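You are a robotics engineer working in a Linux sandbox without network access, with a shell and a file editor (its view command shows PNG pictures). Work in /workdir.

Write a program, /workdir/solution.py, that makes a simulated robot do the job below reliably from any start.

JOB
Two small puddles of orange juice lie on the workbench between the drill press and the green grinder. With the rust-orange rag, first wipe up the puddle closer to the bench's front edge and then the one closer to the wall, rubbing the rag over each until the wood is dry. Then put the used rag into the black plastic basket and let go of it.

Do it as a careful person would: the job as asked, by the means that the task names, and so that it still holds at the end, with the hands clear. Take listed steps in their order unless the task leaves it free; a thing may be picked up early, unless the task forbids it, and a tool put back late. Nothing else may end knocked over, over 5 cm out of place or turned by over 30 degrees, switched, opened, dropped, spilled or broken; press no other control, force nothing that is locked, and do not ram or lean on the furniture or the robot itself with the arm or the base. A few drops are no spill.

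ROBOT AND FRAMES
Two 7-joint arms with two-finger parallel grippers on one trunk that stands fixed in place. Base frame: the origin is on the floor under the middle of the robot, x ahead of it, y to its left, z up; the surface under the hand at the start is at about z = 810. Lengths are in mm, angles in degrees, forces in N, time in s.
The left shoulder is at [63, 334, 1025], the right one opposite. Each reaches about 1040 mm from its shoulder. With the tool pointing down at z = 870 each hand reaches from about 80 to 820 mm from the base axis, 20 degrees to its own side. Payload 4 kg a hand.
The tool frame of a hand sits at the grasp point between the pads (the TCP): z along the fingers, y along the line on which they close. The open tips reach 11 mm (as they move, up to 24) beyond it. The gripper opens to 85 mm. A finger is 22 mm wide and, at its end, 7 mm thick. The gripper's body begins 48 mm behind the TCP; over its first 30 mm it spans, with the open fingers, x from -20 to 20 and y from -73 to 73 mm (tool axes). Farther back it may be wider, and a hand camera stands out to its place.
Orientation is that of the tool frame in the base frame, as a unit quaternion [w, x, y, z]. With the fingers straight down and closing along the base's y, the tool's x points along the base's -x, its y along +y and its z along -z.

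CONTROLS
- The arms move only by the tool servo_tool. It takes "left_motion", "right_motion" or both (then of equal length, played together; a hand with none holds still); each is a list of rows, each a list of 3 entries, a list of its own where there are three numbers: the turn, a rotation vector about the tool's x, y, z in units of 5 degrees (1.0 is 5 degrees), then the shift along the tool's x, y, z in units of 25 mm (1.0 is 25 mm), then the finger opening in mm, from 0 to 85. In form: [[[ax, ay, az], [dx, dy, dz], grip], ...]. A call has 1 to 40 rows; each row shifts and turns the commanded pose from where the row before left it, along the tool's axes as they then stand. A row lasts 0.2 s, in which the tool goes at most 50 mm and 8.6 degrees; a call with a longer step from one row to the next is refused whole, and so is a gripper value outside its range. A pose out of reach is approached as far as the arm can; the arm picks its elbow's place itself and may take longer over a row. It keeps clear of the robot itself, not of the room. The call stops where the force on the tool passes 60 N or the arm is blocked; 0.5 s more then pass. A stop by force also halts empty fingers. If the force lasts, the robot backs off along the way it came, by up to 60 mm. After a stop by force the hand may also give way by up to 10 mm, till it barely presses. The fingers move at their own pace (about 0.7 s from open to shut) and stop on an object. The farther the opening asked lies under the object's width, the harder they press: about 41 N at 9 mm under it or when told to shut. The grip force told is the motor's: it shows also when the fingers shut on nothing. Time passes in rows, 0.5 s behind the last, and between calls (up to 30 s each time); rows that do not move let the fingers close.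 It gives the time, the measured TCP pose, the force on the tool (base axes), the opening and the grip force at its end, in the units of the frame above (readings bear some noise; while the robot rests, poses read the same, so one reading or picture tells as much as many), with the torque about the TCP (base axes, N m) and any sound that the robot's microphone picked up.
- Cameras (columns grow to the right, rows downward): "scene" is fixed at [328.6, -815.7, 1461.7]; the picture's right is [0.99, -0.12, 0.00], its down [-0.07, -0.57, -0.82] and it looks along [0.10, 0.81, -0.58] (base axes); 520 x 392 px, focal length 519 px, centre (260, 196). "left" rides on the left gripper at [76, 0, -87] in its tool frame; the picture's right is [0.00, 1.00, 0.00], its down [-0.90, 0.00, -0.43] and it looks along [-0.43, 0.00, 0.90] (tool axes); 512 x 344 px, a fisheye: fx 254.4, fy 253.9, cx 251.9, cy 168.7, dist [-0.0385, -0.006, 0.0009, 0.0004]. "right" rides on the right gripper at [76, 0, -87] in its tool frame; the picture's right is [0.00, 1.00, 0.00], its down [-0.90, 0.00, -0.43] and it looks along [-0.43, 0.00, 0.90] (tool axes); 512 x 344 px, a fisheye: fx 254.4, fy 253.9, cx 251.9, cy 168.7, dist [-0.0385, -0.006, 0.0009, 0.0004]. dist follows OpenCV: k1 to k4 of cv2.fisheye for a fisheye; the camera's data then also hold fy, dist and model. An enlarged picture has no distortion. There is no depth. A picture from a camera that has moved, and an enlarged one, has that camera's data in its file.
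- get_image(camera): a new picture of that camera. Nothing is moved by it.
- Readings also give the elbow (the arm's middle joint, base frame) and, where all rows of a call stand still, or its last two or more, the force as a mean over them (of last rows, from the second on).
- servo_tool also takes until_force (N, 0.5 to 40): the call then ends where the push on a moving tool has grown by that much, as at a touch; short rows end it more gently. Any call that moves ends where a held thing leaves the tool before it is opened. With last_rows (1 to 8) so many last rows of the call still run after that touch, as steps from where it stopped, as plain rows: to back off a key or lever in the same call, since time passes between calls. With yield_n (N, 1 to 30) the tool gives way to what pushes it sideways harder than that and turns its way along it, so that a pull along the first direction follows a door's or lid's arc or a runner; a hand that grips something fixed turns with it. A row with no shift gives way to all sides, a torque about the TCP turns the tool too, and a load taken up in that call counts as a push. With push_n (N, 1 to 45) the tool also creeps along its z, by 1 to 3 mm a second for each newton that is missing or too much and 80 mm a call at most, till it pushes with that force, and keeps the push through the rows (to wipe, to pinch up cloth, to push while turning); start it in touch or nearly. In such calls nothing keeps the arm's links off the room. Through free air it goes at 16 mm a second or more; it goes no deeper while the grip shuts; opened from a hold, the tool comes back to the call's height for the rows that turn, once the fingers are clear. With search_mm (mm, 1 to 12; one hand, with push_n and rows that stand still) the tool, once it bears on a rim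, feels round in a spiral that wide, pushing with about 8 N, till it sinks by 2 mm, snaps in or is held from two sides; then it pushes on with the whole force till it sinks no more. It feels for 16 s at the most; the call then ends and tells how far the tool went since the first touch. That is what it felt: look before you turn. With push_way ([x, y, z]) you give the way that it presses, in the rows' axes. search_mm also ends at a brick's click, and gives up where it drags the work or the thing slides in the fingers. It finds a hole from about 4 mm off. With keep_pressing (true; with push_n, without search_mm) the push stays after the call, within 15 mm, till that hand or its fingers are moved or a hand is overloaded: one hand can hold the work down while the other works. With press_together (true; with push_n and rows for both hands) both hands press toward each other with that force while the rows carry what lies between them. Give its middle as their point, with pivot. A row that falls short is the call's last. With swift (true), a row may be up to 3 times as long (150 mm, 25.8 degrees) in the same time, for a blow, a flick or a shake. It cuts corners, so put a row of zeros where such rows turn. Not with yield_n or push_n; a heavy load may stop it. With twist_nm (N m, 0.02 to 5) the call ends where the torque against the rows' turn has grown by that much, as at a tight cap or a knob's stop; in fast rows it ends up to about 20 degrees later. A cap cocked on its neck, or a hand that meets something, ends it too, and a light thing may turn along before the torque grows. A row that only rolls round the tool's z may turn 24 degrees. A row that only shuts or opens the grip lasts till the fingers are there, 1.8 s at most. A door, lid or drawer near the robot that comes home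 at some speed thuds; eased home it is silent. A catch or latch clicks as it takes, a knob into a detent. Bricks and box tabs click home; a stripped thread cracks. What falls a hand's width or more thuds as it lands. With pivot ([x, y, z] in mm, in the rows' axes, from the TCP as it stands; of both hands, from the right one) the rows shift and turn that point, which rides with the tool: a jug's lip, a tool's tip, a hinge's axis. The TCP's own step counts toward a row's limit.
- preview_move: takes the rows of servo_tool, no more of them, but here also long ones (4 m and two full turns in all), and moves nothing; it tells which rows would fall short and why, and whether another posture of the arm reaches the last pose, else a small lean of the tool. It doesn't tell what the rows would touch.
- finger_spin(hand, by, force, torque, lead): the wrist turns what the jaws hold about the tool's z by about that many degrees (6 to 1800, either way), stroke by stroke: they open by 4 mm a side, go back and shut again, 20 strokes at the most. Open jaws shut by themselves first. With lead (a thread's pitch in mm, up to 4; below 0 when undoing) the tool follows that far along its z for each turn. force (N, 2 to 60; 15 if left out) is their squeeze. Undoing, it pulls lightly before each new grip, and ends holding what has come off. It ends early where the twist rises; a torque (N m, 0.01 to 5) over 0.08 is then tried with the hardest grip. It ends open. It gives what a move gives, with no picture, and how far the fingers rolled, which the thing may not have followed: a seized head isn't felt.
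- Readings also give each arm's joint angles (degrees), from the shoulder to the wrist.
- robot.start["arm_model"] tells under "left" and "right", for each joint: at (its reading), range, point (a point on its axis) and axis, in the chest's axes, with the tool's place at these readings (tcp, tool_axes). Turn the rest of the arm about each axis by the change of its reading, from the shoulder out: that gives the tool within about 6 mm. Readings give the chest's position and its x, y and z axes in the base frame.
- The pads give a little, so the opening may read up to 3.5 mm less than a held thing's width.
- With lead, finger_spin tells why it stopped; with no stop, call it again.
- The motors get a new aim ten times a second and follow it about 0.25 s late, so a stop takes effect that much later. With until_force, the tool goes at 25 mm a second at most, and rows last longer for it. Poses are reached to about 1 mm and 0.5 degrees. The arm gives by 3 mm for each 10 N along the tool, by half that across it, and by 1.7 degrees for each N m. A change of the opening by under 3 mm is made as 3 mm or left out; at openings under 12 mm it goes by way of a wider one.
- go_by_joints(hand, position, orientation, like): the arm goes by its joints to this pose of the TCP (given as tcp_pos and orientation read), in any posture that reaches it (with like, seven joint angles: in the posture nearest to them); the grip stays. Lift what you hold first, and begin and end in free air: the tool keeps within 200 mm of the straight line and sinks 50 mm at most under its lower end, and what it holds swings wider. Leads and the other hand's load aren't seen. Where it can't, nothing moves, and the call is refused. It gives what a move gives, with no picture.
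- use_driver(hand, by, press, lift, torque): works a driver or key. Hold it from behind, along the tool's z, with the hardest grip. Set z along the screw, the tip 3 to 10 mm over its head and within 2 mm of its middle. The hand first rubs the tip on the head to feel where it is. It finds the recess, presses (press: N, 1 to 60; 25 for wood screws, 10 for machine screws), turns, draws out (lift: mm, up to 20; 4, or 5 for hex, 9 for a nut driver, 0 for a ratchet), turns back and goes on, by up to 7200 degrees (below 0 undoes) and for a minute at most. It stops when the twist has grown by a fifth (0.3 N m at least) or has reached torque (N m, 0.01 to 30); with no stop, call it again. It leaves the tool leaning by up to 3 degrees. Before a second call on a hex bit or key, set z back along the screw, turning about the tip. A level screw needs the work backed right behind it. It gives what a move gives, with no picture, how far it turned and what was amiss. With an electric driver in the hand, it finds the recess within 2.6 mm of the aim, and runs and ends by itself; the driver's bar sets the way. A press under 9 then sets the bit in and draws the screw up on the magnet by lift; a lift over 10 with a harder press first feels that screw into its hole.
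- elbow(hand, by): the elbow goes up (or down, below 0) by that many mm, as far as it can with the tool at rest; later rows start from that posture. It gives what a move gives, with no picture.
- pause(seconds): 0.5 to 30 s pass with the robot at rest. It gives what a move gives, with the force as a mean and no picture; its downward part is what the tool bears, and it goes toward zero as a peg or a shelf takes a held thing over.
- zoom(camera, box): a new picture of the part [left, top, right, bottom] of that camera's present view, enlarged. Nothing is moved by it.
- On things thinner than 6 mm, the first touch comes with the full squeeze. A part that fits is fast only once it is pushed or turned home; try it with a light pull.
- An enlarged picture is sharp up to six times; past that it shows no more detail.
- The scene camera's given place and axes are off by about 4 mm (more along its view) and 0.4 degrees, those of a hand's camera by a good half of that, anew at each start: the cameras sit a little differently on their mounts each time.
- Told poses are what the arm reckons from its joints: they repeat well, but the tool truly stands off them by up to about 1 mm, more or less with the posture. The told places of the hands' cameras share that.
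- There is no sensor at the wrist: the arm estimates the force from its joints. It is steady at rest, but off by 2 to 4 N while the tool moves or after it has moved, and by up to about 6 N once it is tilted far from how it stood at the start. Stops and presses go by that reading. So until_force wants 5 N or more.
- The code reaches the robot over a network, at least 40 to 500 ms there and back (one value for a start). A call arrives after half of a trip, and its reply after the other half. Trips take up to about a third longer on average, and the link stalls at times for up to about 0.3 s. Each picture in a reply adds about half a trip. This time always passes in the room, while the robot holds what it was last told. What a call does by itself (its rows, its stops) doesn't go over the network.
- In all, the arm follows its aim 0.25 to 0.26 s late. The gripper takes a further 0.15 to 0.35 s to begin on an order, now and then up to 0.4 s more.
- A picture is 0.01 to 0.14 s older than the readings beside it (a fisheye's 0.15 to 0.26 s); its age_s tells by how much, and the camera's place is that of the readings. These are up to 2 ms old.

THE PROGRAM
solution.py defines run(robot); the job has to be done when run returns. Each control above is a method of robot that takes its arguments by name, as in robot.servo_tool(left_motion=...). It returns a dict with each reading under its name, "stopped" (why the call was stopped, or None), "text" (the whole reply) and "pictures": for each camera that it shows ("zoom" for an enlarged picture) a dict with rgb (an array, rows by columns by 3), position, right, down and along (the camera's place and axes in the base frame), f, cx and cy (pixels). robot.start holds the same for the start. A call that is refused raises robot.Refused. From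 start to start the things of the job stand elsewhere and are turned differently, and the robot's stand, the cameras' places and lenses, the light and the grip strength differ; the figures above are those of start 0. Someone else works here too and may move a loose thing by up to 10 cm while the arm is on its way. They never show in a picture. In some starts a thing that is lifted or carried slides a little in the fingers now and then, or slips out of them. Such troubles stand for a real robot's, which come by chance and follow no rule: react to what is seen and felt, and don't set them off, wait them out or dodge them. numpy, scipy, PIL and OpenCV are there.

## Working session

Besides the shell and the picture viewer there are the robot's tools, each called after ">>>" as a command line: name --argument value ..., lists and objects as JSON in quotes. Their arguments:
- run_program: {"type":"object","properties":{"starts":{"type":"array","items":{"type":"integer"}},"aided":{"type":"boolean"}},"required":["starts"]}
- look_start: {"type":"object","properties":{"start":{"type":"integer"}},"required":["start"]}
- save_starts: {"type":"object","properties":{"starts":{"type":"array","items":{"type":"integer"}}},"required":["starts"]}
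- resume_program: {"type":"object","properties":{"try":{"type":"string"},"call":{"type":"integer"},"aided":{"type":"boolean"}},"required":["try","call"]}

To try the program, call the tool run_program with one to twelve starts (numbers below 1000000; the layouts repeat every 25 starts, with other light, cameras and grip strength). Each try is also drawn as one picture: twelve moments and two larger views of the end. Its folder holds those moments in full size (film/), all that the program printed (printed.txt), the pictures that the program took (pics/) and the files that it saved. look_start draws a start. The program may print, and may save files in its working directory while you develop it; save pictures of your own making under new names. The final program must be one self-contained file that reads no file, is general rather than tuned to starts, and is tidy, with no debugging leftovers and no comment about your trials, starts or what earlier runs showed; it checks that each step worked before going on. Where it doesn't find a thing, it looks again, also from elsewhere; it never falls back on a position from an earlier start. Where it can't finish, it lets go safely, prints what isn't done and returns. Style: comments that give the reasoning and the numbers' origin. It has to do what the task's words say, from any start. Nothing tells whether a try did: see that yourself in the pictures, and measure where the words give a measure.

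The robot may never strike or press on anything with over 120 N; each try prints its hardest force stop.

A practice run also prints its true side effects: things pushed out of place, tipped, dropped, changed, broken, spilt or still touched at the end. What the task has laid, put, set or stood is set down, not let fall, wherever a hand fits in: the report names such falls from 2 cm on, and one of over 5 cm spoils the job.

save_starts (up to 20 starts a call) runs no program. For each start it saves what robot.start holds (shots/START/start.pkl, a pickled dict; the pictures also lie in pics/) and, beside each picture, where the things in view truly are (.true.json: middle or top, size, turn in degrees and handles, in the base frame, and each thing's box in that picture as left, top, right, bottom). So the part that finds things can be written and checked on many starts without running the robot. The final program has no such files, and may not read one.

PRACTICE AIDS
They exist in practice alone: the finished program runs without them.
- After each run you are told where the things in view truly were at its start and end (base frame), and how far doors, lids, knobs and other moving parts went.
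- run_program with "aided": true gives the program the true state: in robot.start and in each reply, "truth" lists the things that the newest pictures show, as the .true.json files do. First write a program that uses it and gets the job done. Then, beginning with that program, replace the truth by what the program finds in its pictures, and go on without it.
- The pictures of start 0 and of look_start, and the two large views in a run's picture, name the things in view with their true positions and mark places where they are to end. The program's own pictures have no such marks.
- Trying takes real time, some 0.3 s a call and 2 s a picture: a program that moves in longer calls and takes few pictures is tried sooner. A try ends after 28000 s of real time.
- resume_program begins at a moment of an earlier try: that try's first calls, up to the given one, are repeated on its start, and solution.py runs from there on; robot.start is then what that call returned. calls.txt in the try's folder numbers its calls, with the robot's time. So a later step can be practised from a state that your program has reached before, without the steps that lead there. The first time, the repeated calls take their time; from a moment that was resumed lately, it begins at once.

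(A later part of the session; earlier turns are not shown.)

```bash
cd /workdir && sed -n 1,420p solution.py
```

```text
"""Wipe up two juice puddles with the rag, the front one first, then put the rag into the basket.

The right hand does the work. The left hand only carries a camera, because the held rag hides
much of the right camera's view. Lengths are in mm, angles in degrees, forces in N, places in the base
frame. Sizes of things were measured in pictures; where things stand is found anew on each run.
"""
import contextlib
import itertools

import cv2
import numpy as np
from scipy import ndimage
from scipy.spatial.transform import Rotation

BENCH = 810.0                       # height of the bench top, as the job gives it
BASKET = np.array([200.0, 140.0])   # outer length and width of the basket
RIM = BENCH + 90.0                  # height of its rim
CARRY = RIM + 140.0                 # the rag hangs up to 115 mm under the TCP and has to clear the rim
RUB = BENCH + 27.0                  # shut fingertips reach 24 mm past the TCP, the cloth adds 3

# Obstacles are boxes [x0, x1, y0, y1, z0, z1], with x and y counted from the thing's own landmark.
DRILL_PRESS = np.array([            # from the front right corner of its foot
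    [-10, 325, 0, 200, BENCH, BENCH + 35],            # foot
    [5, 195, 8, 190, BENCH + 185, BENCH + 240],       # table and the work on it
    [195, 325, 30, 170, BENCH, BENCH + 700],          # column
    [12, 325, -42, 200, BENCH + 420, BENCH + 800],    # head and feed levers
    [-122, 30, 38, 162, BENCH + 435, BENCH + 510],    # open chuck guard
    [415, 500, -800, 400, BENCH, BENCH + 800]])       # the wall and the plug behind it
GRINDER = np.array([                # from the lower end of its left wheel guard
    [-108, 62, -330, 2, BENCH, BENCH + 250],          # motor and wheels
    [-135, -108, -190, -135, BENCH, BENCH + 70]])     # switch
BASKET_WALLS = np.array([           # from its middle, x along its length
    [-100, -97, -70, 70, BENCH, RIM], [97, 100, -70, 70, BENCH, RIM],
    [-100, 100, -70, -67, BENCH, RIM], [-100, 100, 67, 70, BENCH, RIM]])


class Unfinished(Exception):
    """A step could not be done; the text says why."""


class Setback(Exception):
    """Something came between, and the step has to begin again; the text says what."""


# ------------------------------------------------------------------ pictures

def turn(yaw):
    c, s = np.cos(np.radians(yaw)), np.sin(np.radians(yaw))
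    return np.array([[c, -s], [s, c]])


def heading(angle):
    return turn(angle)[:, 0]


class Grid:
    """Cells on the bench plane; rows run along x, columns along y."""

    def __init__(self, low, high, cell):
        self.low, self.cell = np.array(low, float), cell
        self.x, self.y = np.meshgrid(np.arange(low[0], high[0], cell),
                                     np.arange(low[1], high[1], cell), indexing="ij")

    @classmethod
    def around(cls, middle, half, cell):
        return cls(np.array(middle[:2]) - half, np.array(middle[:2]) + half, cell)

    def points(self, z):
        return np.stack([self.x, self.y, np.full_like(self.x, z)], -1)

    def places(self, mask):
        return np.stack([self.x[mask], self.y[mask]], -1)

    def disc(self, across):
        size = int(round(across / self.cell / 2)) * 2 + 1
        return cv2.getStructuringElement(cv2.MORPH_ELLIPSE, (size, size))

    def morph(self, mask, operation, across):
        return cv2.morphologyEx(mask.astype(np.uint8), operation, self.disc(across)) > 0


def project(picture, points):
    """Pixel coordinates of points, and their direction as angles (rad) right and down of the axis."""
    offset = np.asarray(points, float) - picture["position"]
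    x, y, z = offset @ picture["right"], offset @ picture["down"], offset @ picture["along"]
    across = np.hypot(x, y) + 1e-9
    angle = np.arctan2(across, z)
    if picture.get("model") == "fisheye":
        scale = angle * np.polyval([*picture["dist"][::-1], 1.0], angle ** 2) / across
    else:
        scale = 1 / np.maximum(z, 1.0)
    return (picture["cx"] + picture["f"] * scale * x,
            picture["cy"] + picture.get("fy", picture["f"]) * scale * y,
            angle * x / across, angle * y / across)


def sample(picture, points):
    """The picture's colours at these points, and which of the points it can show at all."""
    u, v, right, down = project(picture, points)
    height, width = picture["rgb"].shape[:2]
    shown = (u > 1) & (u < width - 2) & (v > 1) & (v < height - 2)
    if picture["camera"] != "scene":
        # The lens's circle ends at 1 rad. The fingers, 145 mm from the lens, begin 0.08 rad down
        # and widen outward from there; the palm hides all below 0.52 rad.
        aside = np.abs(right)
        fingers = (down > 0.08) & (aside > picture["opening"] / 2 / 145) & (aside < 0.42 + down)
        shown &= (np.hypot(right, down) < 1.0) & (down < 0.52) & ~fingers
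    colours = cv2.remap(picture["rgb"].astype(np.float32), u.astype(np.float32), v.astype(np.float32),
                        cv2.INTER_LINEAR, borderMode=cv2.BORDER_REPLICATE)
    return colours, shown


def classify(picture, grid, z):
    """Masks of the kinds of surface that the picture shows at the grid's cells at height z.

    Ratios of the colour channels hardly change with the light. Measured log(R/G), log(G/B):
    wood 0.1..0.35, 0.1..0.6; rag 0.35..0.6, 0.2..0.5; black plastic within 0.07 of zero; the drill
    press's steel likewise, or bluer. That steel is at least half as bright as the wood.
    """
    colours, shown = sample(picture, grid.points(z))
    red, green, blue = np.moveaxis(colours + 4, -1, 0)
    warm, yellow = np.log(red / green), np.log(green / blue)
    shown &= green < 250
    # Wood lies along warm = 0.04 + 0.6 yellow whatever its sheen; the rag 0.2 or more above that.
    rust = warm - 0.6 * yellow
    woody = shown & (warm > 0.08) & (yellow > 0.09) & (rust < 0.17) & (green > 45)
    level = np.median(green[woody]) if woody.any() else 128.0
    grey = (np.abs(warm) < 0.08) & (np.abs(yellow) < 0.09)
    leafy = shown & (warm < -0.13) & (yellow > 0) & (green > 25)
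    rag = shown & (rust > 0.18) & (warm > 0.28) & (warm < 1.0) & (yellow > 0.1) & (green > 20)
    black = shown & ~leafy & ((green < 0.35 * level) & (warm < 0.3) | grey & (green < 0.75 * level))
    # The basket's thin bars blur into the wood behind them, and show only as darker lines.
    lines = green < 0.8 * cv2.morphologyEx(green, cv2.MORPH_CLOSE, grid.disc(24))
    return {"wood": woody & (green > 0.4 * level), "rag": rag, "green": leafy, "black": black,
            "steel": shown & ~leafy & (warm < 0.08) & (yellow < 0.09) & (green > 0.4 * level),
            "basket": black | lines & shown & ~leafy & ~rag}


def footprint(pictures, grid, kind, heights, holes=0):
    """Votes for each cell that an upright thing of this kind stands on it (+) or bare wood lies there (-).

    A picture lays a thing's top onto the bench too far out, so a cell counts only where the
    picture shows the thing both at its foot's and at its top's height.
    """
    votes = np.zeros(grid.x.shape, np.float32)
    for picture in pictures:
        solid, bare = True, False
        for z in heights:
            kinds = classify(picture, grid, z)
            here = grid.morph(kinds[kind], cv2.MORPH_CLOSE, holes)
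            solid, bare = solid & here, bare | (kinds["wood"] & ~here)
        votes += solid.astype(np.float32) - bare
    return votes


def fit(votes, template):
    """How well the template fits with its middle on each cell; 1 if one picture agrees all over."""
    scores = cv2.filter2D(votes, -1, template.astype(np.float32), borderType=cv2.BORDER_CONSTANT)
    return scores / np.abs(template).sum()


def find_drill_press(pictures):
    """The front right corner of the drill press's steel foot, or None."""
    grid, local = Grid((300, -300), (900, 550), 4), Grid.around((2, 2), 202, 4)
    votes = footprint(pictures, grid, "steel", (BENCH + 3, BENCH + 30))
    # The two edges that meet there tell the place: 40 mm of steel inside, 40 mm of wood outside.
    # A square of steel, the foot's 200 mm wide, has to lie behind them: the basket's floor may
    # shine just as grey, but is smaller.
    depth = np.minimum(local.x, local.y)
    edges, square = fit(votes, np.sign(depth) * (np.abs(depth) < 40)), fit(votes, depth > 0)
    fits = np.sqrt(np.maximum(edges, 0) * np.maximum(square, 0))
    # Over 1 takes more than one perfect view.
    return grid.places(fits == fits.max())[0] if fits.max() > 1 else None


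def find_grinder(picture):
    """The lower end of the grinder's left wheel guard, 100 mm over the bench, or None.

    Seen from above the free wood, it is the green that reaches farthest to the left.
    """
    grid = Grid((300, -550), (900, 50), 2)
    green = grid.places(grid.morph(classify(picture, grid, BENCH + 100)["green"], cv2.MORPH_OPEN, 4))
    if len(green) * grid.cell ** 2 < 5000:   # less than one wheel guard
        return None
    return green[green[:, 1] > green[:, 1].max() - 10].mean(0)


def basket_fits(pictures, grid, yaws):
    """How well a basket fits at each of these yaws and each cell."""
    votes = footprint(pictures, grid, "basket", (BENCH + 3, RIM - 2), holes=26)
    offsets = Grid.around((0, 0), 150 + grid.cell / 2, grid.cell).points(0)[..., :2] + grid.cell / 2
    fits = []
    for yaw in yaws:
        outside = (np.abs(offsets @ turn(yaw)) - BASKET / 2).max(-1)
        # The outline tells the place; the floor has only a small say, to tell a basket from an edge.
        outline = np.clip(-outside / grid.cell * 2, -1, 1) * (outside < 18)
        fits.append(fit(votes, np.where(outside < -18, 0.15, outline)))
    return np.array(fits)


def find_basket(pictures):
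    """The basket's middle and the direction of its length, or None."""
    def search(grid, yaws):
        fits = basket_fits(pictures, grid, yaws)
        best = fits.max((1, 2)).argmax()
        return fits.max(), grid.places(fits[best] == fits.max())[0], yaws[best]

    _, middle, yaw = search(Grid((150, -600), (900, 350), 6), range(0, 180, 8))
    score, middle, yaw = search(Grid.around(middle, 200, 2), range(yaw - 8, yaw + 9, 2))
    # A camera with a free view adds about 0.6, and two have to agree.
    return (middle, yaw) if score > 0.8 else None


def basket_doubt(pictures, middle, yaw):
    """By how much a basket fits better anywhere within 120 mm than at this place.

    The hand and the rag may hide most of it: that lowers both fits alike. The cameras' own errors
    come to 8 mm and 3 degrees, so that much still counts as the same place.
    """
    grid, yaws = Grid.around(middle, 260, 2), np.arange(yaw - 24, yaw + 25, 3)
    fits = basket_fits(pictures, grid, yaws)
    distance = np.hypot(grid.x - middle[0], grid.y - middle[1])
    return fits[:, distance < 120].max() - fits[abs(yaws - yaw) <= 3][:, distance <= 8].max()


def find_rag(pictures, grid):
    """The cells that the rag covers, as places on the bench, or None."""
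    votes = sum(kinds["rag"].astype(int) - kinds["wood"]
                for kinds in (classify(picture, grid, BENCH + 8) for picture in pictures))
    labels, count = ndimage.label(grid.morph(votes > 0, cv2.MORPH_OPEN, 12))
    areas = np.bincount(labels.ravel(), minlength=2)[1:] * grid.cell ** 2
    # Folded it covers 200 x 100 mm, in a heap a quarter of that or more.
    return grid.places(labels == 1 + areas.argmax()) if areas.max() > 2500 else None


def orange(colours):
    """How orange a colour is. Juice beats the wood by 0.1 or more, and white sheen cancels out."""
    return np.log(np.maximum(colours[..., 0] - colours[..., 2], 0) + 10)


def puddle_guesses(pictures, grid):
    """Places that are more orange than the wood all round them, the plainest first."""
    total = np.zeros(grid.x.shape)
    for picture in pictures:
        colours, _ = sample(picture, grid.points(BENCH))
        wood = classify(picture, grid, BENCH)["wood"] & (colours[..., 0] < 252)
        wood = grid.morph(wood, cv2.MORPH_ERODE, 6)
        if not wood.any():
            continue
        tint = orange(colours)
        weight = ndimage.gaussian_filter(wood.astype(float), 9 / grid.cell)
        weight[weight < 0.6] = np.nan
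        mean = ndimage.gaussian_filter(tint * wood, 9 / grid.cell) / weight
        # Sixteen places 60 mm away, outside a small puddle; two of them may disagree.
        shifts = [np.round(60 / grid.cell * heading(angle)) for angle in np.arange(0, 360, 22.5)]
        ring = np.array([ndimage.shift(mean, shift, order=0, cval=np.nan) for shift in shifts])
        lead = np.minimum(np.sort(mean - ring, axis=0)[2], mean - np.median(tint[wood]))
        total += np.where((np.isfinite(ring).sum(0) > 8) & (lead > 0), lead, 0)
    total = ndimage.gaussian_filter(total, 8 / grid.cell)
    peaks = (total == ndimage.maximum_filter(total, int(100 / grid.cell))) & (total > 0.03)
    return grid.places(peaks)[np.argsort(-total[peaks])]


def puddle_outline(picture, inside):
    """Points round the rim of a puddle about this place, or None if there is no sharp, closed rim."""
    ways = np.array([heading(angle) for angle in range(0, 360, 5)])
    radii = np.arange(8.0, 72.0)
    rays = inside + radii[:, None, None] * ways
    colours, shown = sample(picture, np.dstack([rays, np.full(rays.shape[:2], BENCH)]))
    fall = -ndimage.gaussian_filter(orange(colours), (1.5, 0.7), order=(1, 0), mode=("nearest", "wrap"))
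    # The edge of a black thing, under half as bright as the puddle, is no rim.
    shown &= ndimage.minimum_filter1d(colours[..., 1], 11, axis=0) > 0.5 * colours[0, :, 1].mean()
    # At a rim the tint falls by 0.02 or more a millimetre, in the grain and at shadows by under 0.01.
    # The cap lets the nearest rim win over a stronger edge beyond it.
    fall = np.minimum(fall * shown, 0.025)
    rim = radii[fall.argmax(0)]
    smooth = ndimage.median_filter(rim, 7, mode="wrap")
    if ((fall.max(0) > 0.012) & (np.abs(rim - smooth) < 4)).mean() < 0.75:
        return None
    # The tint begins to fall about 4 mm inside the rim.
    return inside + (smooth[:, None] + 4) * ways


def tint_steps(picture, grid):
    """How sharply the tint changes at each cell; taking off a wider blur leaves out gentle slopes."""
    tint = orange(sample(picture, grid.points(BENCH))[0])
    fine, wide = (ndimage.gaussian_filter(tint, blur / grid.cell) for blur in (1.2, 3.5))
    return np.hypot(*np.gradient(fine - wide, grid.cell))


def find_juice(picture, outline, earlier):
    """Places where juice is left of the puddle with this outline, or None if the picture can't tell.

    A film of juice has nearly the wood's colour, but it ends in a sharp step of the tint, whereas
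    the grain and most shadows are blurred. `earlier` is a picture from before the last rub.
    """
    grid = Grid.around(outline.mean(0), 85, 0.5)
    puddle = np.zeros(grid.x.shape, np.uint8)
    cv2.fillPoly(puddle, [((outline - grid.low) / grid.cell)[:, ::-1].astype(np.int32)], 1)
    colours, _ = sample(picture, grid.points(BENCH))
    kinds = classify(picture, grid, BENCH)
    wood = grid.morph(kinds["wood"] & (colours[..., 0] < 250), cv2.MORPH_CLOSE, 6) & ~kinds["black"]
    wood = grid.morph(wood, cv2.MORPH_ERODE, 18)
    if wood[puddle > 0].mean() < 0.8:
        return None

    # The faintest film steps by 0.008 a millimetre; the picture's noise stays under 2.5 times its median.
    steps, old_steps = tint_steps(picture, grid), tint_steps(earlier, grid)
    edges = wood & (steps > max(0.007, 2.5 * np.median(steps[wood])))
    # The basket's lattice casts a shadow as sharp as a faint film, but a rub leaves a shadow as it
    # was. So a step counts only if it has grown, or where a puddle's rim, 0.02 or more, ran before.
    old_steps = cv2.dilate(old_steps, grid.disc(2))
    edges &= (steps > 1.3 * old_steps) | grid.morph(old_steps > 0.015, cv2.MORPH_DILATE, 10)
    # The wood has pale specks, under 8 mm across. A rag may smear juice up to 35 mm past the old rim.
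    light = ndimage.gaussian_filter(np.log(colours[..., 1] + 6), 1 / grid.cell)
    specks = cv2.morphologyEx(light, cv2.MORPH_TOPHAT, grid.disc(8)) > 0.05
    edges &= ~grid.morph(specks, cv2.MORPH_DILATE, 7) & grid.morph(puddle, cv2.MORPH_DILATE, 70)
    labels, _ = ndimage.label(edges)
    areas = np.bincount(labels.ravel()) * grid.cell ** 2
    # The edge of a film as small as a coin, 60 mm long and 1.5 wide, makes 90 mm^2; noise under half that.
    return grid.places(edges & (areas[labels] > 50))


# ------------------------------------------------------------------ poses and motion
# A pose is [x, y, z, yaw, lean_x, lean_y]: the TCP, the way the camera's side of the hand faces,
# and how far the fingers lean from straight down toward +x and +y. Blending two such poses keeps
# the wrist's roll continuous, so it never takes the short way through its stop.

SHOULDER = np.array([57.0, -334.0, 1025.0])   # the right one
REACH = 700.0                                 # of the wrist from there; the straight arm gives 725
YAWS = range(-105, 151, 15)                   # those that keep the right wrist off its stops


def rotation(poses):
    poses = np.asarray(poses, float)
    zero = np.zeros_like(poses[..., 0])
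    lean = Rotation.from_rotvec(np.stack([poses[..., 5], -poses[..., 4], zero], -1), degrees=True)
    yaw = Rotation.from_rotvec(np.stack([zero, zero, poses[..., 3]], -1), degrees=True)
    return lean * yaw * Rotation.from_euler("x", 180, degrees=True)


def camera_pose(place, yaw, lean):
    """The pose that puts the hand's camera, at [76, 0, -87] in the tool frame, at this place."""
    pose = np.array([*place, yaw, *lean], float)
    pose[:3] -= rotation(pose).apply([76, 0, -87])
    return pose


def backed(poses, distance):
    """The poses, drawn back along the fingers by this distance."""
    poses = np.array(poses, float)
    flat = poses.reshape(-1, 6)
    flat[:, :3] -= rotation(flat).apply([0, 0, distance])
    return poses


def raised(pose, z):
    return np.array([pose[0], pose[1], z, *pose[3:]])


def stretch(poses):
    """How far the right wrist, 310 mm behind the TCP, is from its shoulder."""
    return np.linalg.norm(backed(poses, 310)[..., :3] - SHOULDER, axis=-1)


def within_reach(pose):
    """The pose, its fingers leant away from the shoulder by as much as the arm's length asks."""
    pose = np.array(pose, float)
    outward = (pose - np.pad(SHOULDER, (0, 3)))[:2]
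    while stretch(pose) > REACH and np.hypot(*pose[4:]) < 65:
        pose[4:] += 2 * outward / np.linalg.norm(outward)
    return pose


def hand_spheres(opening):
    """Spheres [x, y, z, radius] in the tool frame that hold the hand and the wrist."""
    half = opening / 2
    pairs = np.array([[0, half + 4, 12, 13],                                        # fingertip
                      [0, half + 22, -28, 13], [0, 37 + 0.55 * half, -47, 13],      # its links
                      [0, 51 + 0.25 * half, -68, 14],
                      [78, 12, -94, 21], [60, 26, -137, 26], [-44, 15, -92, 20]])   # camera, fittings
    trunk = [[0, 0, -78, 32]] + [[0, 0, z, 45] for z in range(-130, -300, -40)] + [[0, 0, -320, 58]]
    return np.vstack([np.stack([pairs, pairs * [1, -1, 1, 1]], 1).reshape(-1, 4), trunk])


def clearance(poses, spheres, obstacles):
    """For each pose, the least gap between the spheres and the obstacles (landmark, yaw, boxes)."""
    centres = poses[:, None, :3] + spheres[:, :3] @ rotation(poses).as_matrix().transpose(0, 2, 1)
    gaps = centres[..., 2] - BENCH
    gaps[:, :2] = np.inf   # the fingertips may touch the bench
    for landmark, yaw, boxes in obstacles:
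        local = np.dstack([(centres[..., :2] - landmark) @ turn(yaw), centres[..., 2]])
        for box in boxes:
            gaps = np.minimum(gaps, np.linalg.norm(local - np.clip(local, box[::2], box[1::2]), axis=-1))
    return (gaps - spheres[:, 3]).min(1)


class Arm:
    """One arm, moved along straight lines between poses."""

    def __init__(self, robot, side, lowest_yaw):
        """Yaws count from lowest_yaw to 360 more, a range that the wrist can roll through."""
        self.robot, self.side, self.lowest_yaw = robot, side, lowest_yaw
        self.reading = robot.start
        self.opening = 85.0

    @property
    def width(self):
        return self.reading[self.side + "_gripper_width"]

    @property
    def pose(self):
        tool = Rotation.from_quat(np.roll(self.reading[self.side + "_orientation"], -1))
        fingers = tool.apply([0, 0, 1])
        tilt = np.degrees(np.arccos(np.clip(-fingers[2], -1, 1)))
        lean = tilt * fingers[:2] / (np.hypot(*fingers[:2]) + 1e-9)
        upright = Rotation.from_rotvec([lean[1], -lean[0], 0], degrees=True).inv() * tool
        x, y, _ = upright.apply([1, 0, 0])
        yaw = (np.degrees(np.arctan2(y, x)) - self.lowest_yaw) % 360 + self.lowest_yaw
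        return np.array([*self.reading[self.side + "_tcp_pos"], yaw, *lean])
```

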